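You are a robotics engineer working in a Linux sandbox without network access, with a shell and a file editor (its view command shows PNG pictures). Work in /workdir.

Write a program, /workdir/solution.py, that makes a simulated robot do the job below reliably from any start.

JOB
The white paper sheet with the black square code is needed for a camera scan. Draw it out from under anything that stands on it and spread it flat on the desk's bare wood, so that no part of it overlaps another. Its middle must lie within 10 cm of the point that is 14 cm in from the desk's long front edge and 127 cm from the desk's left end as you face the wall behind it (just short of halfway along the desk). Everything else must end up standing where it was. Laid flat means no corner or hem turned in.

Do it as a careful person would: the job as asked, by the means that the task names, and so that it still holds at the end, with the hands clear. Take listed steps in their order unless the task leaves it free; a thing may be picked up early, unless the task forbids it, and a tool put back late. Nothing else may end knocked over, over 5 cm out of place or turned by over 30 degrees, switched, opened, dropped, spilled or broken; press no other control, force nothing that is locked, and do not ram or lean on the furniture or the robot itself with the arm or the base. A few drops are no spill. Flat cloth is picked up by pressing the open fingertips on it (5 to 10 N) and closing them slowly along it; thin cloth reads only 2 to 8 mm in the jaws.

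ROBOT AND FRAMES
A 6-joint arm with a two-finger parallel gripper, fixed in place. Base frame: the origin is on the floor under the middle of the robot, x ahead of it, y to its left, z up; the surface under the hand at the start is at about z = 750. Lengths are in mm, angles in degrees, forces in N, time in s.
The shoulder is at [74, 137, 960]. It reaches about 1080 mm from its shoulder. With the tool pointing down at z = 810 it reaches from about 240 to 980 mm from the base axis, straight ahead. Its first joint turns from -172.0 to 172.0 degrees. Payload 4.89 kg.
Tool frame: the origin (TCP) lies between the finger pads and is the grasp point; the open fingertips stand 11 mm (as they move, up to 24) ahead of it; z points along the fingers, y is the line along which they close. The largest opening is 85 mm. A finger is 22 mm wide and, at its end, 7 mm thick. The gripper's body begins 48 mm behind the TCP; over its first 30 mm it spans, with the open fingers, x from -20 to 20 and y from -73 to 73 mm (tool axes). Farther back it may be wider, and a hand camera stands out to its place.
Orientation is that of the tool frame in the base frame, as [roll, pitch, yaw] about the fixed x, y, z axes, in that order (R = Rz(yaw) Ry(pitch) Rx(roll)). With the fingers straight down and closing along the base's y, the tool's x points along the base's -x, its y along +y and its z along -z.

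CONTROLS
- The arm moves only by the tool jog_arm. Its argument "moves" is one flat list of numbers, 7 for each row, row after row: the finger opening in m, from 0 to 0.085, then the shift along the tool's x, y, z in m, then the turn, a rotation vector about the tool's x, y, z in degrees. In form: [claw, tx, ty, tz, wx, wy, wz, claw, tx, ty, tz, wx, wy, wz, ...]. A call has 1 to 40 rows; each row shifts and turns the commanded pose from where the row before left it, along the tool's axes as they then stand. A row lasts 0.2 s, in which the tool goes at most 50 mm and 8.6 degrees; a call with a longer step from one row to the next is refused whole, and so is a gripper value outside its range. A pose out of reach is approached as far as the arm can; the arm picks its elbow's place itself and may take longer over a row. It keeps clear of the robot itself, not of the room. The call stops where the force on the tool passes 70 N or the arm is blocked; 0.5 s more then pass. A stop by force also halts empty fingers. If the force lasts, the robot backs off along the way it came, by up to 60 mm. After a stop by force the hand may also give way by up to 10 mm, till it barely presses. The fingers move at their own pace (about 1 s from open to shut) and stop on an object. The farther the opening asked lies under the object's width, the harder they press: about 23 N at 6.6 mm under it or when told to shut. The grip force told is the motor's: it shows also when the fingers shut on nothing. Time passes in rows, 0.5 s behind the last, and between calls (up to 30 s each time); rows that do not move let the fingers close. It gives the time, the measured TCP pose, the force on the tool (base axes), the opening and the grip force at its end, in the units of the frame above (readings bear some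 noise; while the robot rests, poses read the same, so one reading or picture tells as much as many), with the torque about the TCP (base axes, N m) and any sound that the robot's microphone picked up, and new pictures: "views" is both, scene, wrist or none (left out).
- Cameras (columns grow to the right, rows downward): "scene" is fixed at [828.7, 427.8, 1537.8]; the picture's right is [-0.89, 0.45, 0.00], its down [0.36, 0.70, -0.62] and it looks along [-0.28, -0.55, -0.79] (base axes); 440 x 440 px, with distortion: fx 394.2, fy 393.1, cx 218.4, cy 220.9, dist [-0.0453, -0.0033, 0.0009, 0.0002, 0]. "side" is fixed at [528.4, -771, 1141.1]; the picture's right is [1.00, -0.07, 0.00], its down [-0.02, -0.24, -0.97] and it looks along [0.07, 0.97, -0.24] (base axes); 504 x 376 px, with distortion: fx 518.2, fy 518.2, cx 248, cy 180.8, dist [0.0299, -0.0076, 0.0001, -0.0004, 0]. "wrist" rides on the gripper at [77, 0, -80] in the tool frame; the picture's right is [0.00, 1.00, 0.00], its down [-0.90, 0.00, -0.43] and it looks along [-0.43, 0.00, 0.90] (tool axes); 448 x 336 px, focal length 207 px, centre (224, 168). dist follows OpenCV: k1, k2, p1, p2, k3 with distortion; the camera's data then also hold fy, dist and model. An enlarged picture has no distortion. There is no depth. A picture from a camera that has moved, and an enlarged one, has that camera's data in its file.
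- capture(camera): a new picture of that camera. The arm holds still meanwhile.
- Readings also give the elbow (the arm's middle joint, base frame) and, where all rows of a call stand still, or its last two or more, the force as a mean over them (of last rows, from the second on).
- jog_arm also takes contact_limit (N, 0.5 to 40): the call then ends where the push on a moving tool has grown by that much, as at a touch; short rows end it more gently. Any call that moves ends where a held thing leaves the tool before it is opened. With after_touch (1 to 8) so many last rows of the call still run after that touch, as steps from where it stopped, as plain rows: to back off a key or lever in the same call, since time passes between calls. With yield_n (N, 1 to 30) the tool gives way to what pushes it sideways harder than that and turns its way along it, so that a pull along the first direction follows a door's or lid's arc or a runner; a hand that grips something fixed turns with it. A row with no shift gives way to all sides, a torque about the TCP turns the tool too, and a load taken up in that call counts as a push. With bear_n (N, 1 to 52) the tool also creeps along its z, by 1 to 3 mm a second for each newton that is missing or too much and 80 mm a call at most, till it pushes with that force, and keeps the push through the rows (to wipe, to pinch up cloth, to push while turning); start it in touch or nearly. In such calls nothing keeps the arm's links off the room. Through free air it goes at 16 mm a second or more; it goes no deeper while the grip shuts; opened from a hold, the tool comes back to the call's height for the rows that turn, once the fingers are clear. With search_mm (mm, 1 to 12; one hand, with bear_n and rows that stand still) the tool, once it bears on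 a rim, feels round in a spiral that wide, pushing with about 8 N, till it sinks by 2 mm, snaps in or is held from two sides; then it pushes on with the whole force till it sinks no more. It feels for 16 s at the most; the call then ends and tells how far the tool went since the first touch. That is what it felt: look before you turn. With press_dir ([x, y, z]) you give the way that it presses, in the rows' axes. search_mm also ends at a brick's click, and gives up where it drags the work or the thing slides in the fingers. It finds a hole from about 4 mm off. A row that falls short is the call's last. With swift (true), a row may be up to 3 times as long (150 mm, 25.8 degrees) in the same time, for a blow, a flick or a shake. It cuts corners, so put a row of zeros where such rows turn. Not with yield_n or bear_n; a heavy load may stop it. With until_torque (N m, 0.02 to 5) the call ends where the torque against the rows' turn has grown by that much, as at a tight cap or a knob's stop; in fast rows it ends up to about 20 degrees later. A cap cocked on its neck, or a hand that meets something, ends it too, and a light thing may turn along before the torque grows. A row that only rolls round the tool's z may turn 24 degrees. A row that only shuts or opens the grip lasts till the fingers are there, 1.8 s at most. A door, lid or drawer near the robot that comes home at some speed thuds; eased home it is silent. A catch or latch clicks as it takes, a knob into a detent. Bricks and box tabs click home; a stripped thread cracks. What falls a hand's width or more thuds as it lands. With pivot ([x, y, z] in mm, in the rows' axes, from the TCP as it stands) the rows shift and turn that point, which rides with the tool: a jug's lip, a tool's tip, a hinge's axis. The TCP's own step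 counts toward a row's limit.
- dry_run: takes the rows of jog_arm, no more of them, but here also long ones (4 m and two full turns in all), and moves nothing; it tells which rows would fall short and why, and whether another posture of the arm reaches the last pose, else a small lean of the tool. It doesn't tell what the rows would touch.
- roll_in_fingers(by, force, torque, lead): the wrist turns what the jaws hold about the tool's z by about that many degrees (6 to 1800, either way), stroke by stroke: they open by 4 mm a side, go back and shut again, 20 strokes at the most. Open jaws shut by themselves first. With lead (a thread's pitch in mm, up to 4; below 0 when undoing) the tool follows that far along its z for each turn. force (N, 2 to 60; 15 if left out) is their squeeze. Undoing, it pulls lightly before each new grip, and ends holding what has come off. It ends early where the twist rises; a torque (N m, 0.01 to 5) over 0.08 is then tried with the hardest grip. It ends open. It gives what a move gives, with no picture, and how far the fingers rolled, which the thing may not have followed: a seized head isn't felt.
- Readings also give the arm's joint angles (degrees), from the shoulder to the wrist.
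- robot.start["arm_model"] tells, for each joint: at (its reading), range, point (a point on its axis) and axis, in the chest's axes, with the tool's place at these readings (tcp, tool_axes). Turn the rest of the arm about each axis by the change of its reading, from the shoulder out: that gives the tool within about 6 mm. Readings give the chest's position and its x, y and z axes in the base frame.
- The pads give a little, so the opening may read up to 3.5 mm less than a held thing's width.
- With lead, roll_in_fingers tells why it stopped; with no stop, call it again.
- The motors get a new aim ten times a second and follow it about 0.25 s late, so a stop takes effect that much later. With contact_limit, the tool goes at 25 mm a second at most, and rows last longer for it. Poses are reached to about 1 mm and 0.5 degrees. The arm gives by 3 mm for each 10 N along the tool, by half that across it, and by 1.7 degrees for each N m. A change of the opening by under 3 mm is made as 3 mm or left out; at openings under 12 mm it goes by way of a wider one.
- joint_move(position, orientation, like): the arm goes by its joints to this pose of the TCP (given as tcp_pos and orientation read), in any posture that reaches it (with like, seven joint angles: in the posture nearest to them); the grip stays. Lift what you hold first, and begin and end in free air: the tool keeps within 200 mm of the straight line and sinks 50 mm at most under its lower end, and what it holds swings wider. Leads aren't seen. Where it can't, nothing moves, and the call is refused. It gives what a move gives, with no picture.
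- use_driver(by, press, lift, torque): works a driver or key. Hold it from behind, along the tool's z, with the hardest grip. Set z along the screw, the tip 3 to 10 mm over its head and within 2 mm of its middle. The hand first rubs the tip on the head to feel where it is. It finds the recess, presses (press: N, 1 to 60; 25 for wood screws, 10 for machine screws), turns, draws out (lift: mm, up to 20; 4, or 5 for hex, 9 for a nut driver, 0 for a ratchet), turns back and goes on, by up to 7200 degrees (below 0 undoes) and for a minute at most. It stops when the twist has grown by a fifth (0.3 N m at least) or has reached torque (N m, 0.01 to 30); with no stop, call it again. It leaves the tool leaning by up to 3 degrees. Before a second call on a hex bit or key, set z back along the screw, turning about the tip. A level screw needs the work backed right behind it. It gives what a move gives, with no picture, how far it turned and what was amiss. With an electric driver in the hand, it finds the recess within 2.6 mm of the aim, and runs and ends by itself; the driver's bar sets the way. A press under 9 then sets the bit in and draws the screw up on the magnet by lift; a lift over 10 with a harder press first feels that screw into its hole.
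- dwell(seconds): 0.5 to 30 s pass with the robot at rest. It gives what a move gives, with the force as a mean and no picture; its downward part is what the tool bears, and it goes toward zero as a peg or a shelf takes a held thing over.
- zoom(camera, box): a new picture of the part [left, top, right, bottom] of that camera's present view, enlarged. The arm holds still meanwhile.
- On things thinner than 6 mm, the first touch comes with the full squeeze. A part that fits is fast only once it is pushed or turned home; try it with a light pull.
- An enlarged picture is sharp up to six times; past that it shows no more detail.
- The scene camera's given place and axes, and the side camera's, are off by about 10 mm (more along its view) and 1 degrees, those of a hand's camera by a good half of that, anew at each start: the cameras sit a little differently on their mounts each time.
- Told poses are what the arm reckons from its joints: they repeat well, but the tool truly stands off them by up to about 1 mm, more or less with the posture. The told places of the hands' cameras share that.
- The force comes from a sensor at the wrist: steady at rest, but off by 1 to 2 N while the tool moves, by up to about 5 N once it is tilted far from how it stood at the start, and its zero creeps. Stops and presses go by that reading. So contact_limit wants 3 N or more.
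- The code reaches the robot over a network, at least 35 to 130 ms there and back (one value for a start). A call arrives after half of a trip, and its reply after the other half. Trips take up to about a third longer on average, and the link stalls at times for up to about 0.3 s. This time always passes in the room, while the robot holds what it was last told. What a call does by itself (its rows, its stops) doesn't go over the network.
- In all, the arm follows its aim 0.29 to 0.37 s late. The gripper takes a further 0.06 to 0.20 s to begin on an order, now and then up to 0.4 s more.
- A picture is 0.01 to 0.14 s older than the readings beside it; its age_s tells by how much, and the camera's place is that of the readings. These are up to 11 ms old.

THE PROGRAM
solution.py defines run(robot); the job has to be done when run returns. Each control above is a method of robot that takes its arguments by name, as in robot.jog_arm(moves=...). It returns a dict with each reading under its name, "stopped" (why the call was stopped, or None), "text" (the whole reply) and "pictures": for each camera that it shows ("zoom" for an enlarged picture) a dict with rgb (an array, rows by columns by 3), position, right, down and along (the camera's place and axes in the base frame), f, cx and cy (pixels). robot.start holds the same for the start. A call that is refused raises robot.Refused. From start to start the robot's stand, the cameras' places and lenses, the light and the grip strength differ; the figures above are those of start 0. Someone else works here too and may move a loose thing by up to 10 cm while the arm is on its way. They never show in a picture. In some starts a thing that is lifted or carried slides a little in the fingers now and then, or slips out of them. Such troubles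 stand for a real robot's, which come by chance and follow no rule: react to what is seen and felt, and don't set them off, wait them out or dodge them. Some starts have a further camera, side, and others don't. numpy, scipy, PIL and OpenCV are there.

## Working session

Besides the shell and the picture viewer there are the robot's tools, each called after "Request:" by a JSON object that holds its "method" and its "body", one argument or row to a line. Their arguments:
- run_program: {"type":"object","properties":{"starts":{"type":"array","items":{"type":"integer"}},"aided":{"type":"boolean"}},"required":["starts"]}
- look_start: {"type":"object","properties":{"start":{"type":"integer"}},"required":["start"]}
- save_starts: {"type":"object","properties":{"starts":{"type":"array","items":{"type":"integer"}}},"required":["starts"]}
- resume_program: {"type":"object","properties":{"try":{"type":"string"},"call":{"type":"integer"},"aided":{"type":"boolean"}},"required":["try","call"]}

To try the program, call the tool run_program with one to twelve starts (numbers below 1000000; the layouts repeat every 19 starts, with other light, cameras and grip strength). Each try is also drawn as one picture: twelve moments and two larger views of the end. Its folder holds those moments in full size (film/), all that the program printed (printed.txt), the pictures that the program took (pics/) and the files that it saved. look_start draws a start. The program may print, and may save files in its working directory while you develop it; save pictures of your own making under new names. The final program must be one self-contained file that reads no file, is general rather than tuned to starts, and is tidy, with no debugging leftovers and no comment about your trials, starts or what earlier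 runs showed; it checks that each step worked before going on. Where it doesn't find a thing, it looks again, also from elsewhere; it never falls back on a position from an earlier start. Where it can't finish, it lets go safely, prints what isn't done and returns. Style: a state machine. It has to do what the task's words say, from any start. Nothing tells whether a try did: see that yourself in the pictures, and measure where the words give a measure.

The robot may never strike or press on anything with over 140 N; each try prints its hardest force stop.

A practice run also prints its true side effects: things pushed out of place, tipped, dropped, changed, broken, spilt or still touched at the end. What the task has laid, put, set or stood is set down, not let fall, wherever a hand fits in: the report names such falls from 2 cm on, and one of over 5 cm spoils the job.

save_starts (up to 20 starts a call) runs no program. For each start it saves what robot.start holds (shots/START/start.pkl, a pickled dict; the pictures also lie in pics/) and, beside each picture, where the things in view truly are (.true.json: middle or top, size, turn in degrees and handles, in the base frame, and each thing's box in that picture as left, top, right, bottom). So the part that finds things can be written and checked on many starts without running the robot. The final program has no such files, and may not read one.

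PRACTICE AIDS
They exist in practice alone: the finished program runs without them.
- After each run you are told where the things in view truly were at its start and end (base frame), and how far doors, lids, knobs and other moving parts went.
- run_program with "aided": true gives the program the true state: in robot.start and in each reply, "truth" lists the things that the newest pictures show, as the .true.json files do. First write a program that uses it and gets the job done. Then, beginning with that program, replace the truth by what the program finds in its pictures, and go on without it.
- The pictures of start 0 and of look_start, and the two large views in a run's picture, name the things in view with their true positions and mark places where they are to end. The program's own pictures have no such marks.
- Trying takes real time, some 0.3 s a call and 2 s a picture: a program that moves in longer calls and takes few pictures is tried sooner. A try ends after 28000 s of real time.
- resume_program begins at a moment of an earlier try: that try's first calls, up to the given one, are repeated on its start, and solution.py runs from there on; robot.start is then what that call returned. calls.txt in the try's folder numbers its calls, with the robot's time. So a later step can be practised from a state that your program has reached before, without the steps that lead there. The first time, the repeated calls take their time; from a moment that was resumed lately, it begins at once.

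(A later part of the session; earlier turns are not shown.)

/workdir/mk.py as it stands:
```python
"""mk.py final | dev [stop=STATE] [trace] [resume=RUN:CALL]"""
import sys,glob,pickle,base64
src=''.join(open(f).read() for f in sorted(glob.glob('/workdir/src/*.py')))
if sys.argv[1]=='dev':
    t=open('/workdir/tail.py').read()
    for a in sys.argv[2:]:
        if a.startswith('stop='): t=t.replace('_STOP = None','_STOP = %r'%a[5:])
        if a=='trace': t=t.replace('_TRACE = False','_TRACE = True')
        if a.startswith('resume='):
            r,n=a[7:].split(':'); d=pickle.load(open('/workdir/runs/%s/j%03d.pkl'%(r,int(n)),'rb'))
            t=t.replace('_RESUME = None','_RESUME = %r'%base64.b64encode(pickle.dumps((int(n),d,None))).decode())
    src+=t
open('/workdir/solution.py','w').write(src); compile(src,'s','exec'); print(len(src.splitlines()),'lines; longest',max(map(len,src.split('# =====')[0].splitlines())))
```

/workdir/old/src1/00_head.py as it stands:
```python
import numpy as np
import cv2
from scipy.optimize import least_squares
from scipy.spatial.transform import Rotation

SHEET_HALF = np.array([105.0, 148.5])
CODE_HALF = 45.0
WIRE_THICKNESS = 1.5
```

```bash
cd /workdir; cat src/00_head.py src/10_geometry.py src/20_view.py src/25_desk.py src/30_sheet.py
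```

```text
"""Draws the code sheet out from under the things on it and lays it flat on the desk's bare wood.

The phone is lifted aside. The sheet is then towed to the edge of the mat by a pressing fingertip, with
the receiver and the wires riding on it. These are slid back to where they were, the sheet is slid to
its place and the phone is stood back. Lengths are in mm, angles in degrees, forces in N; a flat pose
is (x, y, yaw), and offsets are (ahead, left, up) for someone who faces the desk.
"""
from collections import Counter
from enum import Enum

import cv2
import numpy as np
from scipy.optimize import least_squares
from scipy.spatial.transform import Rotation

# The job
GOAL_FROM_FRONT = 140.0
GOAL_FROM_LEFT = 1270.0
EDGE_MARGIN = 20.0                    # the sheet is laid this much further from the desk's edge

# The things
TABLE_HEIGHT = 750.0
SHEET_HALF = np.array([105.0, 148.5])
CODE_HALF = 45.0
WIRE_THICKNESS = 1.5
RECEIVER_DEPTH = 58.0                 # from its middle to the foot of its stand
RECEIVER_FEET = np.r_[np.linspace((-12, -70), (-12, 70), 15), np.linspace((58, -25), (58, 25), 6)]

# The gripper; its points are given in the tool frame
OPEN, PHONE_GRIP, FORK, COMB, SHUT = 85.0, 60.0, 70.0, 20.0, 0.0
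TIP = np.array([0.0, 0.0, 24.0])      # middle of the fingertips when they are nearly shut
HEEL = np.array([11.0, 0.0, 24.0])    # their edge that touches the ground when the hand leans
TOE = np.array([-11.0, 0.0, 17.5])    # their opposite edge when they are spread to a fork


# ------------------------------------------------------------------ geometry

def turn(axis, degrees):
    return Rotation.from_euler(axis, degrees, degrees=True).as_matrix()


def attitude(yaw=0.0, lean=0.0, roll=0.0):
    """Tool axes: fingers down, leaned forward by lean, then turned about the vertical by yaw."""
    return turn('z', yaw) @ turn('y', -lean) @ np.diag([-1.0, 1.0, -1.0]) @ turn('z', roll)


def wrap(degrees, period=360.0):
    return (degrees + period / 2) % period - period / 2


def place(pose, points):
    """Points in the frame of a flat pose (x, y, yaw), as seen in the base frame."""
    return np.asarray(points, float) @ turn('z', pose[2])[:2, :2].T + pose[:2]


def unplace(pose, points):
    """Points of the base frame, as seen in the frame of a flat pose."""
    return (np.asarray(points, float) - pose[:2]) @ turn('z', pose[2])[:2, :2]


def carried(before, after, pose):
    """Where a pose ends up when it rides on something that goes from before to after."""
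    return np.r_[place(after, unplace(before, pose[:2])), pose[2] + after[2] - before[2]]


def apart(a, b):
    """Distance and angle between two flat poses."""
    return np.linalg.norm(a[:2] - b[:2]), abs(wrap(a[2] - b[2]))


def at_height(points, z):
    points = np.asarray(points, float)
    return np.concatenate([points, np.full(points.shape[:-1] + (1,), z)], -1)


def fit_line(along, across, tolerance):
    """Slope, offset and support of the line across = slope * along + offset that most points keep to."""
    first, second = np.triu_indices(len(along), max(1, len(along) // 5))
    slopes = (across[second] - across[first]) / (along[second] - along[first])
    offsets = across[first] - slopes * along[first]
    near = abs(slopes[:, None] * along + offsets[:, None] - across) < tolerance
    best = near[near.sum(1).argmax()]
    return (*np.polyfit(along[best], across[best], 1), best.sum())


# ------------------------------------------------------------------ pictures

class View:
    """A picture of the hand camera; mount is the shift and turn from its told to its true pose."""

    def __init__(self, picture, mount):
        self.rgb = picture['rgb'].astype(np.float32)
        self.told_eye = np.array(picture['position'], float)
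        self.told_axes = np.c_[picture['right'], picture['down'], picture['along']]
        self.focal = np.array([picture['f'], picture.get('fy', picture['f'])])
        self.centre = np.array([picture['cx'], picture['cy']]) - 0.5
        self.remount(mount)

    def remount(self, mount):
        self.eye = self.told_eye + self.told_axes @ mount[:3]
        self.axes = self.told_axes @ Rotation.from_rotvec(mount[3:6], degrees=True).as_matrix()

    def pixels(self, points):
        local = (np.asarray(points, float) - self.eye) @ self.axes
        return self.centre + self.focal * local[..., :2] / np.maximum(local[..., 2:], 1.0)

    def on_plane(self, pixels, z):
        rays = at_height((pixels - self.centre) / self.focal, 1.0) @ self.axes.T
        return (self.eye + rays * (z - self.eye[2]) / rays[..., 2:])[..., :2]

    def shows(self, points):
        uv = self.pixels(points)
        return ((uv > 1) & (uv < np.array(self.rgb.shape[1::-1]) - 2)).all(-1)

    def sample(self, points, image=None):
        """The picture (or an image made from it) at these points in space."""
        return read(self.rgb if image is None else image, self.pixels(points))


def read(image, uv):
    """Interpolated values of an image at pixel positions of any shape."""
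    count = uv.size // 2
    rows = np.resize(uv.astype(np.float32), (count // 1024 + 1, 1024, 2))
    values = cv2.remap(image, rows, None, cv2.INTER_LINEAR, borderMode=cv2.BORDER_REPLICATE)
    return values.reshape(-1, *image.shape[2:])[:count].reshape(uv.shape[:-1] + image.shape[2:])


def grid(middle, half_x, half_y, step):
    """Flat points around middle; x grows down the rows and y along the columns."""
    xs = np.arange(-half_x, half_x + step / 2, step) + middle[0]
    ys = np.arange(-half_y, half_y + step / 2, step) + middle[1]
    return np.stack(np.meshgrid(xs, ys, indexing='ij'), -1)


def blur(image, sigma):
    return cv2.GaussianBlur(image, (0, 0), sigma)


def redness(rgb):
    return np.log((rgb[..., 0] + 5) / (rgb[..., 1] + 5))


def whiteness(rgb):
    return np.log(rgb.min(-1) + 20)


def peak(profiles):
    """Sub-sample place and height of the highest value along the last axis."""
    index = profiles[..., 1:-1].argmax(-1)[..., None] + 1
    left, top, right = (np.take_along_axis(profiles, index + k, -1)[..., 0] for k in (-1, 0, 1))
    nudge = 0.5 * (right - left) / np.maximum(2 * top - left - right, 1e-9)
    return index[..., 0] + np.clip(nudge, -1, 1), top


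# ------------------------------------------------------------------ camera calibration

def match_ground(views, middle, z, reach):
    """Pixel pairs that show the same spot of the mat or the sheet in two of the views."""
    half = 10
    spots = at_height(grid(middle, 150, 220, 1.0), z)
    tops, usable = [], []
    for view in views:
        rgb = view.sample(spots)
        wood = (redness(blur(rgb, 2)) > 0.25) & (rgb[..., 1] > 1.2 * rgb[..., 2])
        tops.append(blur(np.log(rgb.mean(-1) + 30), 1.0))
        usable.append(cv2.erode((view.shows(spots) & ~wood).astype(np.uint8), np.ones((2 * half + 1,) * 2)))
    matches = []
    for a, b in zip(*np.triu_indices(len(views), 1)):
        mask = usable[a] & usable[b]
        edge = half + reach
        mask[:edge], mask[-edge:], mask[:, :edge], mask[:, -edge:] = 0, 0, 0, 0
        corners = cv2.goodFeaturesToTrack(tops[a], 250, 0.003, 9, mask=mask, blockSize=7)
        here, there = [], []
        for c, r in [] if corners is None else corners[:, 0].astype(int):
            scores = cv2.matchTemplate(tops[b][r - edge:r + edge + 1, c - edge:c + edge + 1],
                                       tops[a][r - half:r + half + 1, c - half:c + half + 1],
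                                       cv2.TM_CCOEFF_NORMED)
            row, column = np.unravel_index(scores.argmax(), scores.shape)
            if scores[row, column] > 0.85 and 0 < min(row, column) and max(row, column) < 2 * reach:
                here.append(spots[r, c])
                there.append(spots[r, c] + [peak(scores[:, column])[0] - reach, peak(scores[row])[0] - reach, 0])
        if here:
            matches.append((views[a], views[a].pixels(here), views[b], views[b].pixels(there)))
    return matches


def find_mount(views, middle, z):
    """The camera's mounting error and the mat's height that make the views agree, or None."""
    def misfit(values):
        for view in views:
            view.remount(values)
        return np.concatenate([a.on_plane(here, values[6]) - b.on_plane(there, values[6])
                               for a, here, b, there in matches])

    values = np.r_[np.zeros(6), z]
    for view in views:
        view.remount(values)
    for reach, scale in ((24, 4.0), (8, 1.0), (4, 0.5)):
        matches = match_ground(views, middle, values[6], reach)
        if len(matches) < len(views):
            return None
        values = least_squares(lambda v: np.r_[misfit(v).ravel(), v[:3] / 10, v[3:6]],
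                               values, loss='cauchy', f_scale=scale).x
        errors = np.linalg.norm(misfit(values), axis=1)
    if (errors < 1.5).sum() < 80 or np.median(errors) > 1.5:
        return None
    return values[:6], values[6]


# ------------------------------------------------------------------ the desk

def tint(rgb):
    return np.log((rgb[..., :2] + 5) / (rgb[..., 1:] + 5))


def is_wood(view, points, wood):
    """Which of these points in space the view shows in the tint of the desk's wood."""
    rgb = view.sample(points, blur(view.rgb, 1.0))
    return view.shows(points) & (rgb[..., 0] > 45) & (abs(tint(rgb) - wood) < [0.13, 0.22]).all(-1)


def find_wood_end(view, wood, start, length, half_width, z):
    """Pose of the straight border at which the wood ends when going ahead from the pose start, or None."""
    step = 3.0
    local = grid((length / 2, 0), length / 2, half_width, step)[:, ::3]
    points = at_height(place(start, local), z)
    mask = is_wood(view, points, wood).astype(np.uint8)
    for operation in (cv2.MORPH_CLOSE, cv2.MORPH_OPEN):
        mask = cv2.morphologyEx(mask, operation, np.ones((7, 1)))
    last = len(mask) - 1 - mask[::-1].argmax(0)
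    strips = np.flatnonzero(mask.any(0) & (last < len(mask) - 6))
    strips = strips[view.shows(points[last[strips] + 6, strips])]
    if len(strips) < 0.4 * mask.shape[1]:
        return None
    slope, offset, support = fit_line(local[0, strips, 1], (last[strips] + 0.5) * step, 1.5 * step)
    if support < 0.35 * mask.shape[1]:
        return None
    return np.r_[place(start, (offset, 0)), start[2] - np.degrees(np.arctan(slope))]


# ------------------------------------------------------------------ the sheet

def outline(half_x, half_y, step):
    """Points on the border of a rectangle, their outward normals and the number of their side."""
    points, normals, sides = [], [], []
    for side, normal in enumerate(np.array([[-1.0, 0], [0, -1], [1, 0], [0, 1]])):
        length = abs(normal @ [half_y, half_x]) - step / 2
        along = np.linspace(-length, length, int(2 * length / step) + 1)[:, None] * normal[::-1]
        points.append(normal * [half_x, half_y] + along)
        normals.append(np.tile(normal, (len(along), 1)))
        sides.append(np.full(len(along), side))
    return np.concatenate(points), np.concatenate(normals), np.concatenate(sides)


class Sheet:
    """The white sheet with the black code in its middle; yaw 0 has a long side facing the robot."""

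    name = 'sheet'
    zoom = 1.6
    eyes = ((-300, -40, 330), (-230, -100, 400), (-230, -240, 300))

    def find(self, view, near, reach, z):
        """Its pose within reach of the spot near, or None."""
        white = blur(whiteness(view.rgb), 0.8)
        pose = self.guess(view, white, near, reach, z)
        points, normals, sides = outline(*SHEET_HALF, 5.0)
        for span in (20.0, 8.0, 4.0):
            offsets = np.linspace(-span, span, 33)
            probes = at_height(place(pose, points[:, None] + normals[:, None] * offsets[:, None]), z)
            out = at_height(place(np.r_[0, 0, pose[2]], normals), 0)[:, None] * 2.0
            index, fall = peak(view.sample(probes - out, white) - view.sample(probes + out, white))
            seen = (fall > 0.15) & view.shows(probes).all(1)
            if seen.sum() < 40:
                return None
            edge = place(pose, points + normals * np.interp(index, np.arange(33), offsets)[:, None])

            def misfit(trial):
                return ((unplace(trial, edge) - points) * normals).sum(1)
            pose = least_squares(lambda trial: misfit(trial)[seen], pose, loss='cauchy', f_scale=span / 6).x
        good = seen & (abs(misfit(pose)) < 3.0)
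        shares = np.array([good[sides == side].mean() for side in range(4)])
        if good.mean() < 0.35 or min(shares[::2].max(), shares[1::2].max()) < 0.3:
            return None
        code = view.sample(at_height(place(pose, grid((0, 0), 34, 34, 2)), z), white)
        paper = view.sample(at_height(place(pose, (points - 10 * normals)[good]), z), white)
        return pose if (code < np.median(paper) - 0.3).mean() > 0.15 else None

    @staticmethod
    def guess(view, white, near, reach, z):
        """The pose at which a rectangle of its size is whitest inside and darkest around."""
        step = 5.0
        window = grid((0, 0), 195, 195, step)
        spots = at_height(grid(near, reach + 195, reach + 195, step), z)
        low, high = np.percentile(white, [50, 99])
        top = np.clip((view.sample(spots, white) - low) / max(high - low, 0.5), 0, 0.8) * view.shows(spots)
        best_score, best = -np.inf, None
        for yaw in range(-90, 90, 3):
            depth = (SHEET_HALF - abs(unplace(np.r_[0, 0, yaw], window))).min(-1)
            shape = np.where(depth > 0, np.where(depth < 25, 1.0, 0.3), -1.0 * (depth > -20))
            scores = cv2.matchTemplate(top.astype(np.float32), shape.astype(np.float32), cv2.TM_CCORR)
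            if scores.max() > best_score:
                index = np.array(np.unravel_index(scores.argmax(), scores.shape))
                best_score, best = scores.max(), np.r_[near[:2] + index * step - reach, yaw]
        return best

    @staticmethod
    def lies_open(view, pose, wood, z):
        """Whether the view shows paper right into all four corners, and bare wood all around."""
        inner, outer = (at_height(place(pose, outline(*(SHEET_HALF + grow), 3.0)[0]), z) for grow in (-5, 8))
        white = whiteness(view.sample(inner))
        return (white > np.median(white) - 0.5).all() and is_wood(view, outer, wood).mean() > 0.9


SHEET = Sheet()
```

```bash
cd /workdir; cat src/40_panels.py src/45_wires.py src/60_hand.py
```

```text
# ------------------------------------------------------------------ the phone and the receiver

class Panel:
    """A device that leans back on its stand; its pose is that of its middle, yaw 0 facing the robot.

    size is (thickness, width, height). lit lists the rectangles of its face that shine, as (left, up,
    half width, half height, brightness), each drawn over the ones before; the first is the whole screen.
    A stance is (x, y, z, yaw, tilt) of its middle; play is how freely z and tilt may differ from standing.
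    """

    zoom = 1.8

    def __init__(self, name, size, tilt, lit, play, eyes):
        self.name, self.size, self.tilt, self.lit, self.play, self.eyes = name, size, tilt, lit, play, eyes
        self.middle_height = abs(turn('y', 90 - tilt)[2]) @ size / 2

    @staticmethod
    def axes(stance):
        return turn('z', stance[3]) @ turn('y', 90 - stance[4])

    def points(self, stance, spots):
        """Where spots (left, up) of its face are in space."""
        local = np.insert(np.asarray(spots, float), 0, -self.size[0] / 2, axis=-1)
        return stance[:3] + local @ self.axes(stance).T

    def brightness(self, spots):
        values = np.zeros(len(spots))
        for left, up, half_width, half_height, value in self.lit:
            values[(abs(spots - [left, up]) < [half_width, half_height]).all(1)] = value
        return values

    def borders(self, step):
        """Spots on the borders of the lit rectangles and the directions in which it gets darker."""
        parts = [outline(*lit[2:4], step) for lit in self.lit]
        spots = np.concatenate([part[0] + lit[:2] for part, lit in zip(parts, self.lit)])
        return spots, np.concatenate([part[1] for part in parts])

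    def find(self, view, near, reach, z):
        """Its pose, standing on about height z within reach of the spot near, or None."""
        red, _, blue = np.moveaxis(blur(view.rgb, 0.8), -1, 0)
        glow = blue + 2 * np.maximum(blue - red, 0)
        border, normals = self.borders(12.0)
        inside = grid(self.lit[0][:2], *np.array(self.lit[0][2:4]) - 10, 16).reshape(-1, 2)
        spots = np.concatenate([border + 2.2 * normals, border - 4 * normals, inside])
        pattern = self.brightness(spots) - self.brightness(spots).mean()
        middles = at_height(grid(near, reach, reach, 3.0).reshape(-1, 2), z + self.middle_height)
        best_score, best = -np.inf, None
        for yaw in range(-48, 49, 8):
            values = view.sample(middles[:, None] + self.points(np.r_[0, 0, 0, yaw, self.tilt], spots), glow)
            scores = values @ pattern / np.sqrt(values.var(1) + 400)
            if scores.max() > best_score:
                best_score, best = scores.max(), np.r_[middles[scores.argmax()], yaw, self.tilt]
        stance = self.fit_edges(view, glow, best)
        if stance is None or (abs(stance - best)[[2, 4]] > [12, 8]).any():
            return None
        colours = view.sample(self.points(stance, spots))
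        screen = np.median(colours[self.brightness(spots) > 0], axis=0)
        alike = np.corrcoef(colours[:, 2], pattern)[0, 1] > 0.65 and screen[2] > 1.05 * screen[0]
        return stance[[0, 1, 3]] if alike else None

    def fit_edges(self, view, glow, start):
        """The stance near start that puts the screen's borders on the picture's edges, or None."""
        fit = np.r_[start, 0.0]
        border, normals = self.borders(3.0)
        for span in (7.0, 5.0, 4.0, 2.5, 2.5):
            steps = np.linspace(-span, span, 25)
            probes = border[:, None] + normals[:, None] * steps[:, None]
            inner, outer = (view.sample(self.points(fit, probes + side * normals[:, None]), glow)
                            for side in (-1.2, 1.2))
            index, fall = peak(inner - outer)
            edge = self.points(fit, border + normals * np.interp(index, np.arange(25), steps)[:, None])
            seen = (fall > 12) & view.shows(edge)
            if seen.mean() < 0.5:
                return None

            def misfit(trial):
                axes = self.axes(trial)
                eye, rays = (view.eye - self.points(trial, (0, 0))) @ axes, (edge - view.eye) @ axes
                hits = (eye - rays * eye[0] / rays[:, :1])[:, 1:]
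                return ((hits - border) * normals).sum(1) - trial[5] * abs(normals[:, 0])

            def costs(trial):
                return np.r_[np.arctan(misfit(trial)[seen] * 3 / span), (trial[:5] - start)[[2, 4]] / self.play]
            fit = least_squares(costs, fit).x
        return fit[:5] if (seen & (abs(misfit(fit)) < 2.0)).mean() > 0.6 else None


PHONE = Panel('phone', (8, 72, 152), 77, lit=[(0, 0.5, 32.2, 66.3, 0.55), (0, 59.1, 32.2, 7.7, 1.0)], play=2.0,
              eyes=((-310, 0, 330), (-350, 40, 270), (-310, -120, 330)))
RECEIVER = Panel('receiver', (15, 141, 79), 73, lit=[(0.5, -3.5, 48, 28, 1.0)], play=0.1,
                 eyes=((-320, -150, 330), (-350, -100, 270), (-250, -180, 400)))


# ------------------------------------------------------------------ the wires

class Wire:
    """A thin red or dark wire. Its pose is that of the bow near its middle, where two fingertips can push it."""

    def __init__(self, course, red):
        self.name = 'red wire' if red else 'dark wire'
        self.course, self.red = course, red
        along = np.gradient(course, axis=0)
        self.normals = along[:, ::-1] * [1, -1] / np.linalg.norm(along, axis=1, keepdims=True)

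    def contrast(self, view, image, spots, yaw, z):
        """Laid at each of the spots, how far the image stands out over both sides of its course."""
        courses = (place(np.r_[0, 0, yaw], self.course + side * self.normals) for side in (0, -2.2, 2.2))
        on, left, right = (view.sample(at_height(spots[:, None] + course, z + WIRE_THICKNESS / 2), image)
                           for course in courses)
        return np.clip(on - np.maximum(left, right), -0.05, 0.3)

    def find(self, view, near, reach, z):
        """Its pose up to reach before or behind the pose near, or None; its halves may have turned apart."""
        rgb = blur(view.rgb, 0.8)
        image = redness(rgb) if self.red else -np.log(rgb.max(-1) + 20)
        spots = grid(near, reach, 18, 1.0).reshape(-1, 2)
        yaws = near[2] + np.arange(-36, 37, 1.5)
        halves = (np.array_split(self.contrast(view, image, spots, yaw, z), 2, axis=1) for yaw in yaws)
        scores = np.array([[first.mean(1), second.mean(1)] for first, second in halves])
        totals = scores.max(0).mean(0)
        best = totals.argmax()
        rival = totals[abs(spots - spots[best])[:, 0] > 12].max()
        if totals[best] < max(0.11, 1.4 * rival):
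            return None
        return np.r_[spots[best], yaws[scores[:, :, best].argmax(0)].mean()]


def find_wires_on_sheet(view, sheet, receiver, z):
    """The wires that lie on the sheet's blank part, clear of the receiver, with their poses."""
    step = 0.5
    local = grid((0, 0), *(SHEET_HALF + 12), step)
    points = at_height(place(sheet, local), z + WIRE_THICKNESS / 2)
    rgb = view.sample(points)
    white = blur(whiteness(rgb), 1.0)
    ground = cv2.morphologyEx(white, cv2.MORPH_CLOSE, cv2.getStructuringElement(cv2.MORPH_ELLIPSE, (11, 11)))
    blank = (abs(local).max(-1) > CODE_HALF) & (abs(local) < SHEET_HALF + 2).all(-1)
    ahead, left = np.moveaxis(unplace(receiver, points[..., :2]), -1, 0)
    clear = (ahead > RECEIVER_DEPTH) | (left < -RECEIVER.size[1] / 2 - 10)
    paper = view.shows(points) & blank & clear & (ground > np.percentile(white, 80) - 0.9)
    labels = cv2.connectedComponents((paper & (ground - white > 0.25)).astype(np.uint8))[1]
    wires = {}
    for label in np.flatnonzero(np.bincount(labels.ravel())[1:] > 150) + 1:
        blob = labels == label
        spots = points[blob][:, :2]
        spread = spots - spots.mean(0)
        along = spread @ np.linalg.svd(spread, full_matrices=False)[2][0]
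        if np.ptp(along) < 70 or len(spots) * step ** 2 / np.ptp(along) > 5:
            continue
        stations = np.arange(along.min() + 1.5, along.max() - 1.5, 3.0)
        course = np.array([spots[abs(along - station) < 1.5].mean(0) for station in stations])
        if np.linalg.norm(np.diff(course, 2, axis=0), axis=1).mean() < 0.6:
            red = np.median(redness(rgb[blob])) - np.median(redness(rgb[paper])) > 0.15
            middle = np.arange(-5, 6) + len(course) // 2
            chords = (course[middle - 4] + course[middle + 4]) / 2
            pose = np.r_[chords[unplace(receiver, chords)[:, 0].argmax()], 0.0]
            wires[Wire(unplace(pose, course), red)] = pose
    return wires


# ------------------------------------------------------------------ the hand

class Setback(Exception):
    """A step did not work."""


class Hand:
    """The arm with its gripper and camera, moved by poses in the base frame."""

    def __init__(self, robot):
        self.robot = robot
        self.note(robot.start)
        self.claw = min(self.opening, OPEN)
        self.flipped = False
        self.mount = np.zeros(6)
        self.lens = View(robot.start['pictures']['wrist'], self.mount)
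        self.camera_place = (self.lens.eye - self.tcp) @ self.axes
        self.camera_axes = self.axes.T @ self.lens.axes

    def note(self, reply):
        self.tcp = np.array(reply['tcp_pos'], float)
        self.axes = Rotation.from_euler('xyz', reply['orientation'], degrees=True).as_matrix()
        self.opening = reply['opening']
        self.stopped = reply['stopped']

    def point(self, local):
        return self.tcp + self.axes @ local

    def jog(self, rows, **options):
        """Runs rows of (shift, turn) in the tool's axes; tells whether they ran without a stop."""
        for first in range(0, len(rows), 40):
            moves = [np.r_[self.claw / 1000, row[:3] / 1000, row[3:]] for row in rows[first:first + 40]]
            self.note(self.robot.jog_arm(moves=np.concatenate(moves).tolist(), **options))
            if self.stopped:
                return False
        return True

    def move(self, tcp, axes, step, spin, **options):
        """Goes straight to a pose, by step mm and spin degrees a row at most."""
        shift = tcp - self.tcp
        twist = Rotation.from_matrix(self.axes.T @ axes).as_rotvec(degrees=True)
        count = int(max(np.linalg.norm(shift) / step, np.linalg.norm(twist) / spin)) + 1
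        turned = Rotation.from_rotvec(np.outer(np.arange(count) / count, twist), degrees=True).as_matrix()
        return self.jog([np.r_[shift @ self.axes @ each, twist] / count for each in turned], **options)

    def go(self, tcp, axes, step=40.0):
        """A move through free air."""
        if not self.move(tcp, axes, step, 8.0) or np.linalg.norm(tcp - self.tcp) > 8:
            raise Setback(f'the arm did not get to {tcp.round()}')

    def creep(self, tcp, axes, step=5.0, limit=6.0):
        """A slow move close to things, which ends at a touch."""
        if not self.move(tcp, axes, step, 2.0, contact_limit=limit):
            raise Setback(f'the hand was stopped near {self.tcp.round()}')

    def shift(self, offset):
        """A short move away from a touch."""
        self.move(self.tcp + offset, self.axes, 15.0, 8.0)

    def lower(self, depth, step, limit):
        """Goes down by depth at most; tells whether something was touched."""
        return not self.move(self.tcp - [0, 0, depth], self.axes, step, 2.0, contact_limit=limit)

    def land(self, local, z, force, step=4.0):
        """Comes down on the surface at height z with a point of the fingers and bears on it."""
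        if not self.lower(self.point(local)[2] - z + 10, step, 3.5) or self.point(local)[2] > z + 5:
            raise Setback('the fingertips did not land where they should')
        self.jog([np.zeros(6)] * 3, bear_n=force, press_dir=(-self.axes[2]).tolist())

    def rub(self, local, spot, axes, force, step=3.0):
        """Takes a point of the fingers along the surface to a spot, bearing down all the way."""
        tcp = np.r_[spot[:2], self.point(local)[2]] - axes @ local
        if not self.move(tcp, axes, step, 1.5, bear_n=force, press_dir=(-self.axes[2]).tolist()):
            raise Setback('the fingertips got stuck')

    def grip(self, claw):
        self.claw = claw
        self.jog([np.zeros(6)])

    def weigh(self):
        """The downward force on the resting hand."""
        return -self.robot.dwell(seconds=0.5)['contact_force'][2]

    def flip(self, spot):
        """Changes between the two postures of the wrist, in the free air over a spot at the desk's edge.

        Flipped, the camera is over the fingers, so that they can come in almost level.
        """
        postures = {False: (spot + [0, 0, 300], attitude(), [-20, 0, 0, 100, 106, 90, -20]),
                    True: (spot + [140, 0, 250], attitude(0, 60, 180), [-20, 0, 0, 130, 10, -90, 0])}
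        self.go(*postures[self.flipped][:2])
        tcp, axes, joints = postures[not self.flipped]
        angles = Rotation.from_matrix(axes).as_euler('xyz', degrees=True)
        self.note(self.robot.joint_move(position=tcp.tolist(), orientation=angles.tolist(), like=joints))
        if self.stopped:
            raise Setback('the wrist did not turn over')
        self.flipped = not self.flipped

    def view(self, target=None, zoom=1.0):
        """A picture from where the hand is, enlarged around the target."""
        if target is None:
            return View(self.robot.capture(camera='wrist')['pictures']['wrist'], self.mount)
        local = (target - self.point(self.camera_place)) @ self.axes @ self.camera_axes
        size = np.array(self.lens.rgb.shape[1::-1])
        middle = self.lens.centre + self.lens.focal * local[:2] / local[2]
        corner = np.clip(middle - size / zoom / 2, 0, size - size / zoom)
        box = np.r_[corner, corner + size / zoom].astype(int).tolist()
        return View(self.robot.zoom(camera='wrist', box=box)['pictures']['zoom'], self.mount)

    def look(self, eye, target, zoom, roll=0.0):
        """A picture of the target, taken with the fingers open and the camera at eye."""
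        along = (target - eye) / np.linalg.norm(target - eye)
        right = np.cross([0, 0, 1.0], along) / np.linalg.norm(along[:2])
        axes = np.c_[right, np.cross(along, right), along] @ turn('z', roll) @ self.camera_axes.T
        tcp = eye - axes @ self.camera_place
        self.claw = OPEN
        self.go(tcp, axes)
        if self.opening < OPEN - 5:
            self.grip(OPEN)
        return self.view(target, zoom)
```

```bash
cd /workdir; cat src/70_job.py
```

```text
# ------------------------------------------------------------------ the state machine

class State(Enum):
    """The steps in their order; each is run by the method of Job that has its name."""

    FIND_SHEET = 'finding the sheet'
    CALIBRATE = 'calibrating the hand camera'
    MEASURE_DESK = 'measuring the desk'
    NOTE_PLACES = 'finding the things that stand on the sheet'
    PARK_PHONE = 'setting the phone aside'
    DRAW_SHEET = 'drawing the sheet out'
    FIND_WIRES = 'finding the wires on the sheet'
    RETURN_WIRES = 'putting the wires back'
    RETURN_RECEIVER = 'putting the receiver back'
    FREE_SHEET = 'drawing the last corner from under the receiver'
    LAY_SHEET = 'laying the sheet flat in its place'
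    RETURN_PHONE = 'putting the phone back'
    END = 'ending'


# A step is left out when one that it needs was given up.
NEEDS = {State.CALIBRATE: [State.FIND_SHEET], State.MEASURE_DESK: [State.CALIBRATE],
         State.NOTE_PLACES: [State.MEASURE_DESK], State.PARK_PHONE: [State.NOTE_PLACES],
         State.DRAW_SHEET: [State.PARK_PHONE], State.FIND_WIRES: [State.DRAW_SHEET],
         State.RETURN_WIRES: [State.FIND_WIRES], State.RETURN_RECEIVER: [State.NOTE_PLACES],
         State.FREE_SHEET: [State.DRAW_SHEET, State.RETURN_RECEIVER], State.LAY_SHEET: [State.FREE_SHEET],
         State.RETURN_PHONE: [State.NOTE_PLACES]}
MOST_VISITS, MOST_SETBACKS = 20, 6

# Camera places relative to the sheet, and the camera's roll, for the calibration
CALIBRATION_EYES = (((-300, -40, 330), 0), ((-230, -240, 300), -35), ((-330, 0, 250), 45), ((-190, -70, 400), 0))

# The phone
PHONE_HOLD = np.array([-4.0, 0.0, -19.0])   # from its middle to where it is gripped
PHONE_LEAN = 78.0
PHONE_LIFT = 11.0
PHONE_WEIGHT = 2.0
PHONE_BERTH = 4.0                           # kept from the plug that hangs before its right edge
PHONE_FAR, PHONE_CLOSE = (-190, 70), (-108, 23)   # halts (ahead, up) on the way to it
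PHONE_LANE = -127.0                         # it passes this far to the left of the receiver's middle

# The tow starts just in front of the receiver, the sheet's main load. The path, as (share of the way to
# the mat's edge, mm to the left), keeps the sheet between its neighbours and swings its far corner clear.
TOW_SPOT = (-40.0, 28.0)
TOW_PATH = ((0.22, 5.0), (0.43, 9.0), (0.65, 8.0), (0.87, 5.0), (1.0, 25.0))
TOW_LEAN, TOW_FORCE = 38.0, 20.0
DRAWN_DEPTH = 30.0                          # the receiver's middle stays this far on the mat
LOAD_SPOT, LOAD_RADIUS = (12.0, -7.0), 53.0  # middle and spread of the receiver's friction on the ground

# The wires roll under the fingertips, so they are walked off the sheet in short paces. On the mat the hand
# leans more the nearer it comes to their place, to reach in under what overhangs there.
SWEEP_PACE, SWEEP_YAW = 16.0, -3.0
SWEEP_LEANS = ((-100, -50, -8), (25, 35, 41))
WIRE_EYES = ((-220, -10, 320), (-190, -5, 280), (-250, -15, 260))

# The receiver is pushed on its screen, low down and away from its buttons.
PUSH_HEIGHT, PUSH_LEAN = 20.0, 42.0


class Job:
    """Each state looks first. It passes on if its aim is met; otherwise it acts and has itself checked."""

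    def __init__(self, robot):
        self.hand = Hand(robot)
        self.failures = (Setback, robot.Refused)
        self.state = State.FIND_SHEET
        self.visits, self.setbacks, self.undone = Counter(), Counter(), {}
        self.home, self.seen = {}, {}       # poses of the things at first, and as last seen or expected
        self.wires = []
        self.z = self.wood_z = TABLE_HEIGHT  # heights of the mat and of the wood
        self.yaw = 0.0                      # the desk's
        self.wood = self.mat_edge = self.goal = self.park = None
        self.tows = 0
        self.check_again = False

    def run(self):
        while self.state is not State.END:
            self.step()
        for state, reason in self.undone.items():
            print(f'Not done: {state.value} ({reason}).')
        if not self.undone:
            print('Done: the sheet lies flat in its place and the other things are back where they were.')

    def step(self):
        state = self.state
        self.visits[state] += 1
        missing = [need.value for need in NEEDS.get(state, []) if need in self.undone]
        if missing:
            self.undone.setdefault(state, f'it needs {missing[0]}')
        elif self.visits[state] > MOST_VISITS:
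            self.undone.setdefault(state, 'it did not come right')
        if state in self.undone:
            self.state = list(State)[list(State).index(state) + 1]
            return
        try:
            self.state = getattr(self, state.name.lower())()
        except self.failures as setback:
            print(f'Setback in {state.value}: {setback}.')
            self.setbacks[state] += 1
            if self.setbacks[state] >= MOST_SETBACKS:
                self.undone[state] = str(setback)

    # ---- places and looks

    def near(self, spot, offset=(0, 0, 0)):
        """The point at an offset from a spot of the surface."""
        return np.r_[spot[:2], self.z] + turn('z', self.yaw) @ np.r_[offset, 0][:3]

    def depth(self, spots):
        """How far beyond the mat's front edge spots lie."""
        return unplace(self.mat_edge, spots[..., :2])[..., 0]

    def ground(self, spot):
        return self.wood_z if self.mat_edge is not None and self.depth(spot) < -15 else self.z

    def flip(self, flipped):
        if flipped != self.hand.flipped:
            elsewhere = np.array([-8, -20, 8]) * (sum(self.setbacks.values()) % 4)
            self.hand.flip(self.near(self.home[SHEET], elsewhere + [-437, -143, 0]))

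    def locate(self, thing, reach=110):
        """Looks for a thing around its expected pose, more widely from each further viewpoint."""
        self.flip(False)
        expected = self.seen[thing]
        for count, eye in enumerate(thing.eyes):
            view = self.hand.look(self.near(expected, eye), self.near(expected), thing.zoom / (1 + 0.3 * count))
            pose = thing.find(view, expected, reach + 40 * count, self.ground(expected))
            if pose is not None:
                self.seen[thing] = pose
                return pose
        raise Setback(f'the {thing.name} is not in sight')

    # ---- the survey

    def find_sheet(self):
        self.hand.claw = OPEN
        for left in (-50, -250, 150):
            self.hand.go(self.near((470, left), (0, 0, 350)), attitude(lean=12))
            pose = SHEET.find(self.hand.view(), np.array([800.0, left + 50]), 250, self.z)
            if pose is not None:
                self.home[SHEET] = self.seen[SHEET] = pose
                return State.CALIBRATE
        raise Setback('the sheet is not in sight')

    def calibrate(self):
        middle = self.near(self.home[SHEET])
        target = self.near(middle, (-30, 0))
        elsewhere = self.setbacks[State.CALIBRATE] * np.array([-12, -20, 5])
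        self.flip(True)
        views = [self.hand.view(target, 2)]
        self.flip(False)
        views += [self.hand.look(middle + eye + elsewhere, target, 2, roll) for eye, roll in CALIBRATION_EYES]
        result = find_mount(views, middle, self.z)
        if result is None:
            raise Setback('the views do not agree')
        self.hand.mount, self.z = result
        return State.MEASURE_DESK

    def measure_desk(self):
        sheet, elsewhere = self.home[SHEET], 30 * self.setbacks[State.MEASURE_DESK]
        self.hand.go(self.near(sheet, (-450, -110 - elsewhere, 350 + elsewhere)), attitude(lean=12))
        view = self.hand.view()
        ahead = self.near(sheet, (-250, -50))
        self.wood = np.median(tint(view.sample(at_height(grid(ahead, 40, 120, 4), self.z))), axis=(0, 1))
        front = find_wood_end(view, self.wood, np.r_[ahead[:2], 180], 450, 300, self.z)
        self.mat_edge = find_wood_end(view, self.wood, np.r_[ahead[:2], 0], 250, 300, self.z)
        if front is None or self.mat_edge is None:
            raise Setback("the desk's front edge or the mat's is not in sight")
        desk = front - [0, 0, 180]
        self.yaw = desk[2]
        end_view = self.hand.look(self.near(desk, (25, 90 + elsewhere, 550)),
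                                  self.near(desk, (GOAL_FROM_FRONT, GOAL_FROM_LEFT)), 2 / (1 + elsewhere / 150))
        start = np.r_[place(desk, (GOAL_FROM_FRONT, GOAL_FROM_LEFT / 2)), self.yaw + 90]
        end = find_wood_end(end_view, self.wood, start, GOAL_FROM_LEFT, 110, self.z)
        if end is None:
            raise Setback("the desk's left end is not in sight")
        left = unplace(desk, end[:2])[1] - GOAL_FROM_LEFT
        self.goal = np.r_[place(desk, (GOAL_FROM_FRONT + EDGE_MARGIN, left)), self.yaw]

        def bare(spot, half_x, half_y):
            return is_wood(view, at_height(grid(spot, half_x, half_y, 4), self.z), self.wood).mean() > 0.85
        parks = [self.near(self.goal, (ahead, left)) for ahead in (85, 30) for left in (-245, -300)]
        self.park = next((park for park in parks if bare(self.near(park, (25, 0)), 50, 55)), None)
        if self.park is None or not bare(self.goal, *SHEET_HALF):
            raise Setback('there is no bare wood for the sheet and the phone')
        return State.NOTE_PLACES

    def note_places(self):
        self.home[SHEET] = self.locate(SHEET)
        for panel in (PHONE, RECEIVER):
            self.seen.setdefault(panel, self.home[SHEET])
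            self.home[panel] = self.locate(panel, 150)
        return State.PARK_PHONE

    # ---- the phone

    def park_phone(self):
        if np.linalg.norm(self.locate_phone()[:2] - self.park[:2]) < 25:
            return State.DRAW_SHEET
        self.carry_phone(outward=True)
        return State.PARK_PHONE

    def return_phone(self):
        distance, angle = apart(self.locate_phone(), self.home[PHONE])
        if distance > 15 or angle > 12:
            self.check_again = True
            self.carry_phone(outward=False)
            return State.RETURN_PHONE
        again, self.check_again = self.check_again, False
        return State.RETURN_RECEIVER if again else State.END

    def phone_stance(self, pose, ahead=0.0, up=0.0):
        """The hand's pose for holding the phone by its sides, moved ahead and up."""
        middle = np.r_[pose[:2], self.z + PHONE.middle_height]
        return middle + turn('z', pose[2]) @ (PHONE_HOLD + [ahead, 0, up]), attitude(pose[2], PHONE_LEAN, 180)

    def face_phone(self, halt):
        """Looks at the phone from a halt on the way to gripping it; gives its pose or None."""
        expected = self.seen[PHONE]
        self.flip(True)
        self.hand.go(*self.phone_stance(expected, *halt), step=30)
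        view = self.hand.view(self.near(expected, (0, 0, PHONE.middle_height)), 1.4)
        pose = PHONE.find(view, expected, 110, self.ground(expected))
        if pose is not None:
            self.seen[PHONE] = pose
        return pose

    def locate_phone(self):
        pose = self.face_phone(PHONE_FAR) if self.hand.flipped else None
        return self.locate(PHONE) if pose is None else pose

    def phone_route(self, pose, outward):
        """Halts on the rest of the way between the phone's home and its parking place, through the lane."""
        home = self.home[PHONE]
        aside = unplace(np.r_[home[:2], self.yaw], self.near(self.home[RECEIVER], (0, PHONE_LANE))[:2])[1]
        corners = [self.near(home, (PHONE_BERTH, PHONE_BERTH)), self.near(home, (PHONE_BERTH, aside)),
                   self.near(home, (-65 - self.depth(home), aside)), self.park]
        corners = np.array(corners if outward else corners[::-1])[:, :2]
        legs = np.diff(corners, axis=0)
        shares = np.clip(((pose[:2] - corners[:-1]) * legs).sum(1) / ((legs ** 2).sum(1) + 1e-6), 0, 1)
        leg = np.linalg.norm(corners[:-1] + shares[:, None] * legs - pose[:2], axis=1).argmin()
        halts = [np.r_[place(pose, (PHONE_BERTH / 2, 0)), pose[2]]]
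        for corner in at_height(corners[leg + 1:], home[2]):
            halts += list(np.linspace(halts[-1], corner, int(apart(halts[-1], corner)[0] / 85) + 2)[1:])
        return halts

    def carry_phone(self, outward):
        """Takes the phone along its route just clear of the ground and sets it down; early if it slips."""
        hand = self.hand
        self.face_phone(PHONE_FAR)
        try:
            for _ in range(3):
                expected, pose = self.seen[PHONE], self.face_phone(PHONE_CLOSE)
                if pose is not None and (np.array(apart(pose, expected)) < [9, 4]).all():
                    break
            else:
                raise Setback('the phone is not where it was seen')
            self.hold_and_carry(pose, outward)
        finally:
            hand.go(*self.phone_stance(self.seen[PHONE], *PHONE_FAR), step=30)

    def hold_and_carry(self, pose, outward):
        hand = self.hand

        def held():
            return abs(hand.opening - PHONE.size[1]) < 4

        def borne():
            return held() and hand.weigh() - empty > PHONE_WEIGHT / 2
        try:
            hand.creep(*self.phone_stance(pose))
            empty = hand.weigh()
            hand.grip(PHONE_GRIP)
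            if not held():
                raise Setback('the phone is not in the fingers')
            for halt in self.phone_route(pose, outward):
                free = hand.move(*self.phone_stance(halt, up=PHONE_LIFT), 5.0, 2.0, contact_limit=5.0)
                if not (free and borne()):
                    print('The phone has slipped or touched something; taking a new hold.')
                    break
        finally:
            if hand.claw == PHONE_GRIP:
                yaw = np.degrees(np.arctan2(hand.axes[1, 2], hand.axes[0, 2]))
                self.seen[PHONE] = np.r_[place(np.r_[hand.tcp[:2], yaw], -PHONE_HOLD[:2]), yaw]
                for limit in (3.0, 5.0, 8.0):
                    if not borne():
                        break
                    hand.lower(PHONE_LIFT + 10, 2.0, limit)
                hand.grip(OPEN)
            hand.shift(-80 * hand.axes[:, 2])

    # ---- the sheet

    def draw_sheet(self):
        sheet, home = self.locate(SHEET), self.home[RECEIVER]
        receiver = self.seen[RECEIVER] = carried(self.home[SHEET], sheet, home)
        start = self.near(home, TOW_SPOT)
        spot = carried(self.home[SHEET], sheet, start)
        path = [self.near(start, (share * (9 - self.depth(start)), left)) for share, left in TOW_PATH]
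        path = [halt for halt in path if self.depth(halt) < self.depth(spot) - 12]
        if path and self.depth(receiver) > DRAWN_DEPTH + 30:
            self.tow(spot, path)
        elif self.depth(receiver) > DRAWN_DEPTH + 8:
            drawn = np.r_[self.near(home, (DRAWN_DEPTH - self.depth(home), 8))[:2], home[2] - 2]
            self.steer(sheet, place(receiver, LOAD_SPOT), carried(receiver, drawn, sheet))
        else:
            return State.FIND_WIRES
        return State.DRAW_SHEET

    def tow(self, spot, path):
        """Pulls the loaded sheet over the mat with the leaning fingers, pressing harder each time."""
        hand, axes = self.hand, attitude(self.yaw, TOW_LEAN)
        force = TOW_FORCE + 4 * min(self.tows, 3)
        self.tows += 1
        hand.claw = SHUT
        for offset, step in (((-210, -100, 125), 40), ((-90, -5, 35), 30), ((0, 0, 17), 20)):
            hand.go(self.near(spot, offset) - axes @ HEEL, axes, step)
        try:
            hand.land(HEEL, self.z, force)
            for halt in path:
                hand.rub(HEEL, halt, axes, force)
        finally:
            self.seen[SHEET] = self.seen[SHEET] + np.r_[hand.point(HEEL)[:2] - spot[:2], 0]
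            hand.shift([0, 0, 30])
            hand.go(self.near(hand.tcp, (-90, -100, 150)), axes)

    def steer(self, sheet, load, target):
        """Slides the loaded sheet to a pose, pulling on the line along which the load's friction acts."""
        way = place(target, unplace(sheet, load)) - load
        spots = self.press_spots(sheet)
        arms = spots - load
        moments = arms[:, 0] * way[1] - arms[:, 1] * way[0] - LOAD_RADIUS ** 2 * np.radians(target[2] - sheet[2])
        costs = abs(moments) / np.linalg.norm(way) + 0.1 * np.linalg.norm(arms, axis=1)
        self.slide(sheet, spots[costs.argmin()], [target], 12.0)

    def press_spots(self, sheet):
        """Spots of the sheet that rest on the wood, with room for the upright hand beside the receiver."""
        spots = place(sheet, grid((0, 0), *(SHEET_HALF - 20), 4).reshape(-1, 2))
        left = unplace(np.r_[self.home[RECEIVER][:2], self.yaw], spots)[:, 1]
        spots = spots[(self.depth(spots) < -25) & (left < -60)]
        if not len(spots):
            raise Setback('no part of the sheet rests on the wood')
        return spots

    def slide(self, sheet, spot, poses, force):
        """Presses the upright fingers on a spot of the sheet and takes the sheet through the poses."""
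        hand = self.hand
        press = np.r_[spot, self.yaw - (poses[-1][2] - sheet[2]) / 2]
        hand.claw = SHUT
        hand.go(self.near(spot, (-30, -10, 160)), attitude(press[2]))
        hand.go(self.near(spot, (0, 0, 40)), attitude(press[2]), step=20)
        try:
            hand.land(TIP, self.z, force)
            self.wood_z = hand.point(TIP)[2]
            for pose in poses:
                halt = carried(sheet, pose, press)
                hand.rub(TIP, halt, attitude(halt[2]), force, step=4.0)
                self.seen[SHEET] = pose
        finally:
            hand.shift([0, 0, 30])
            hand.go(self.near(hand.tcp, (-20, -10, 220)), hand.axes)

    def free_sheet(self):
        sheet, receiver = self.locate(SHEET, 150), self.seen[RECEIVER]
        if not self.on_sheet(place(receiver, RECEIVER_FEET), 4):
            return State.LAY_SHEET
        spots = self.press_spots(sheet)
        spot = spots[np.linalg.norm((spots - receiver[:2]) * [0.3, 1], axis=1).argmin()]
        pull = min(90.0, self.depth(receiver) - DRAWN_DEPTH)
        self.slide(sheet, spot, [np.r_[self.near(sheet, (-pull, 0))[:2], sheet[2]]], 10.0)
        return State.RETURN_RECEIVER

    def lay_sheet(self):
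        sheet = self.locate(SHEET, 150)
        goal = np.r_[self.goal[:2], sheet[2] + wrap(self.yaw - sheet[2], 180)]
        distance, angle = apart(sheet, goal)
        if distance > 20 or angle > 6:
            spots = self.press_spots(sheet)
            spot = spots[np.linalg.norm(spots - sheet[:2], axis=1).argmin()]
            self.slide(sheet, spot, [sheet + (goal - sheet) * [0.5, 0.5, 0], goal], 10.0)
            return State.LAY_SHEET
        elsewhere = 15 * self.setbacks[State.LAY_SHEET]
        view = self.hand.look(self.near(sheet, (-170 + elsewhere, -elsewhere, 400)), self.near(sheet), 1.6)
        if not SHEET.lies_open(view, sheet, self.wood, self.wood_z):
            raise Setback('the sheet does not lie open on bare wood')
        return State.RETURN_PHONE

    # ---- the wires

    def find_wires(self):
        sheet, found = self.seen[SHEET], {}
        target = self.near(place(sheet, (70, 50)))
        for eye in ((-120, 0, 320), (-140, -20, 290), (-100, 0, 300)):
            view = self.hand.look(self.near(self.home[SHEET], eye), target, 2.2)
            found = max(found, find_wires_on_sheet(view, sheet, self.seen[RECEIVER], self.z), key=len)
            if len(found) > 1:
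                break
        if not found:
            raise Setback('no wire is in sight')
        self.wires = list(found)
        for wire, pose in found.items():
            self.seen[wire], self.home[wire] = pose, carried(sheet, self.home[SHEET], pose)
        return State.RETURN_WIRES

    def return_wires(self):
        end = min((self.home[wire] for wire in self.wires), key=self.depth)
        way = np.linspace(carried(self.home[SHEET], self.seen[SHEET], end), end, 41)
        middle, poses = way[20], {}
        for eye in WIRE_EYES:
            view = self.hand.look(self.near(end, eye), self.near(middle), 2.6)
            found = {wire: wire.find(view, middle, apart(middle, end)[0] + 20, self.z)
                     for wire in self.wires if wire not in poses}
            poses.update({wire: pose for wire, pose in found.items() if pose is not None})
            if len(poses) == len(self.wires):
                break
        astray = [pose for wire, pose in poses.items() if apart(pose, self.home[wire])[0] > 25]
        if len(poses) < len(self.wires):
            # A wire would show on the white sheet, so it lies on the mat beyond.
            astray.append(next((spot for spot in way if not self.on_sheet(spot, 24)), way[-8]))
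        if not astray:
            return State.RETURN_RECEIVER
        self.sweep(min(astray, key=self.depth), end)
        self.seen[RECEIVER] = carried(self.home[SHEET], self.locate(SHEET), self.home[RECEIVER])
        if len(poses) < len(self.wires):
            raise Setback('a wire is not in sight')
        return State.RETURN_WIRES

    def sweep(self, start, end):
        """Takes the wires from start on to end: under the fingertips off the sheet, then ahead of them."""
        hand, upright = self.hand, attitude(self.yaw + SWEEP_YAW)
        lane = np.r_[self.near(end, (0, -3))[:2], self.yaw]
        ahead, aside = unplace(lane, start[:2])
        if not (-160 < ahead < 0 and abs(aside) < 25 and unplace(lane, self.seen[RECEIVER][:2])[1] > 85):
            raise Setback('there is no room for the hand at the wires')

        def heel(ahead, up=0.0):
            return self.near(lane, (ahead, np.interp(ahead, (-140, -80), (np.clip(aside, -4, 4), 0)), up))

        def leaning(ahead):
            return attitude(self.yaw + SWEEP_YAW, np.interp(ahead, *SWEEP_LEANS))
        hand.claw = COMB
        hand.go(heel(-120, 210), upright)
        try:
            hand.creep(heel(-120, 45), upright)
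            ahead -= 10
            while self.on_sheet(heel(ahead), 12) and ahead < -100:
                hand.creep(heel(ahead, 8) - upright @ HEEL, upright)
                hand.land(HEEL, self.z, 3.0, step=2.0)
                hand.rub(HEEL, heel(ahead + 1.5 * SWEEP_PACE), upright, 3.0, step=2.5)
                hand.shift([0, 0, 8])
                ahead += SWEEP_PACE
            hand.creep(heel(ahead, 8) - leaning(ahead) @ HEEL, leaning(ahead))
            hand.land(HEEL, self.z, 4.0, step=2.0)
            for halt in np.linspace(ahead, -8, 5)[1:]:
                hand.rub(HEEL, heel(halt), leaning(halt), 4.0)
        finally:
            hand.shift([0, 0, 8])
            hand.go(heel(-90, 47), attitude(self.yaw, 5), step=15)
            hand.go(heel(-112, 210), attitude(self.yaw), step=20)

    def on_sheet(self, spot, margin):
        return (abs(unplace(self.seen[SHEET], spot[..., :2])) < SHEET_HALF + margin).all(-1).any()

    # ---- the receiver

    def return_receiver(self):
        pose, home = self.locate(RECEIVER), self.home[RECEIVER]
        distance, angle = apart(pose, home)
        short = self.depth(home) - self.depth(pose)
        if distance < 20 and short < 8 and angle < 8:
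            return State.FREE_SHEET
        hand = self.hand
        hand.claw = FORK
        hand.go(*self.push_stance(pose, (-120, -70, 120)))
        hand.go(*self.push_stance(pose, (-55, 0, 30)), step=30)
        try:
            hand.creep(*self.push_stance(pose, (-20, 0, 0)))
            for share in np.linspace(0, 1, int(distance / 25) + 2):
                halt = pose + (home - pose) * np.minimum(share * np.array([1, 1.5, 1.5]), 1)
                hand.creep(*self.push_stance(halt), step=3.0, limit=10.0)
                self.seen[RECEIVER] = halt
        finally:
            hand.shift(turn('z', self.yaw) @ [-60, 0, 20])
            hand.go(self.near(hand.tcp, (-90, -80, 150)), hand.axes)
        return State.RETURN_RECEIVER

    def push_stance(self, pose, offset=(0, 0, 0)):
        """The hand's pose with both spread fingertips on the receiver's screen, moved by offset."""
        axes = attitude(pose[2], PUSH_LEAN)
        toe = np.r_[pose[:2], self.z] + turn('z', pose[2]) @ (np.array([-12, 0, PUSH_HEIGHT]) + offset)
        return toe - axes @ TOE, axes


def run(robot):
    Job(robot).run()
```

```bash
cd /workdir; python mk.py dev trace resume=023_start1:87; cat sm.sh lg.sh; ls runs | tail -20
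```

```text
1157 lines; longest 113
#!/bin/bash
# sm.sh run : one line a state visit, with the last truth seen in it
python - "$@" <<'P'
import sys,re
for run in sys.argv[1:]:
    print('##',run); last={}; cur=None; t=0
    def flush():
        if cur: print('%-26s'%cur, 't=%d'%t, ' '.join(v for k,v in last.items() if k in ch))
    ch=set()
    for l in open(f'/workdir/runs/{run}/log.txt'):
        if l.startswith('==='):
            flush(); cur=' '.join(l.split()[2:]); ch=set()
        m=re.match(r'\s*\d+ ([\d.]+) (jog|dwe|joi)',l)
        if m: t=float(m.group(1))
        for m in re.finditer(r'(sheet|video|phone|black|red j|usb s)\([^)]*\)',l):
            if last.get(m.group(1))!=m.group(0): ch.add(m.group(1))
            last[m.group(1)]=m.group(0)
    flush(); print(open(f'/workdir/runs/{run}/printed.txt').read()[-900:])
P
#!/bin/bash
# lg.sh run from to keep(regex of things to keep: p=phone s=sheet w=wires v=video)
f=runs/$1/log.txt; k=$4
e='s/usb s([^)]*)//; s/stopped in row \([0-9]*\): the force on the tool changed by as much as was aske*/STOP\1/; s/{.contact_limit.: /{c/; s/{.bear_n.: /{b/; s/np.float64(\([0-9.]\{3\}\)[0-9]*)/\1/; s/, /,/g; s/  */ /g'
[[ $k == *s* ]] || e="s/sheet([^)]*)//; $e"
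[[ $k == *w* ]] || e="s/black([^)]*)//; s/red j([^)]*)//; $e"
[[ $k == *v* ]] || e="s/video([^)]*)//; $e"
[[ $k == *p* ]] || e="s/phone([^)]*)//; $e"
awk -v a=$2 -v b=$3 '{ if ($1=="===") n=$3; else if ($1 ~ /^[0-9]+$/) n=$1; if (n>=a && n<=b) print }' $f | sed -e "$e" | { [[ $k == *a* ]] && cat || grep -v -- '->'; } | cut -c1-260
019_start15
019_start18
019_start2
019_start3
019_start4
019_start6
019_start9
020_start0
021_start0
022_start1
023_start1
023_start3
024_start3
025_start3
026_start1
027_start3
028_start3
029_start3
030_start1
031_start3
```

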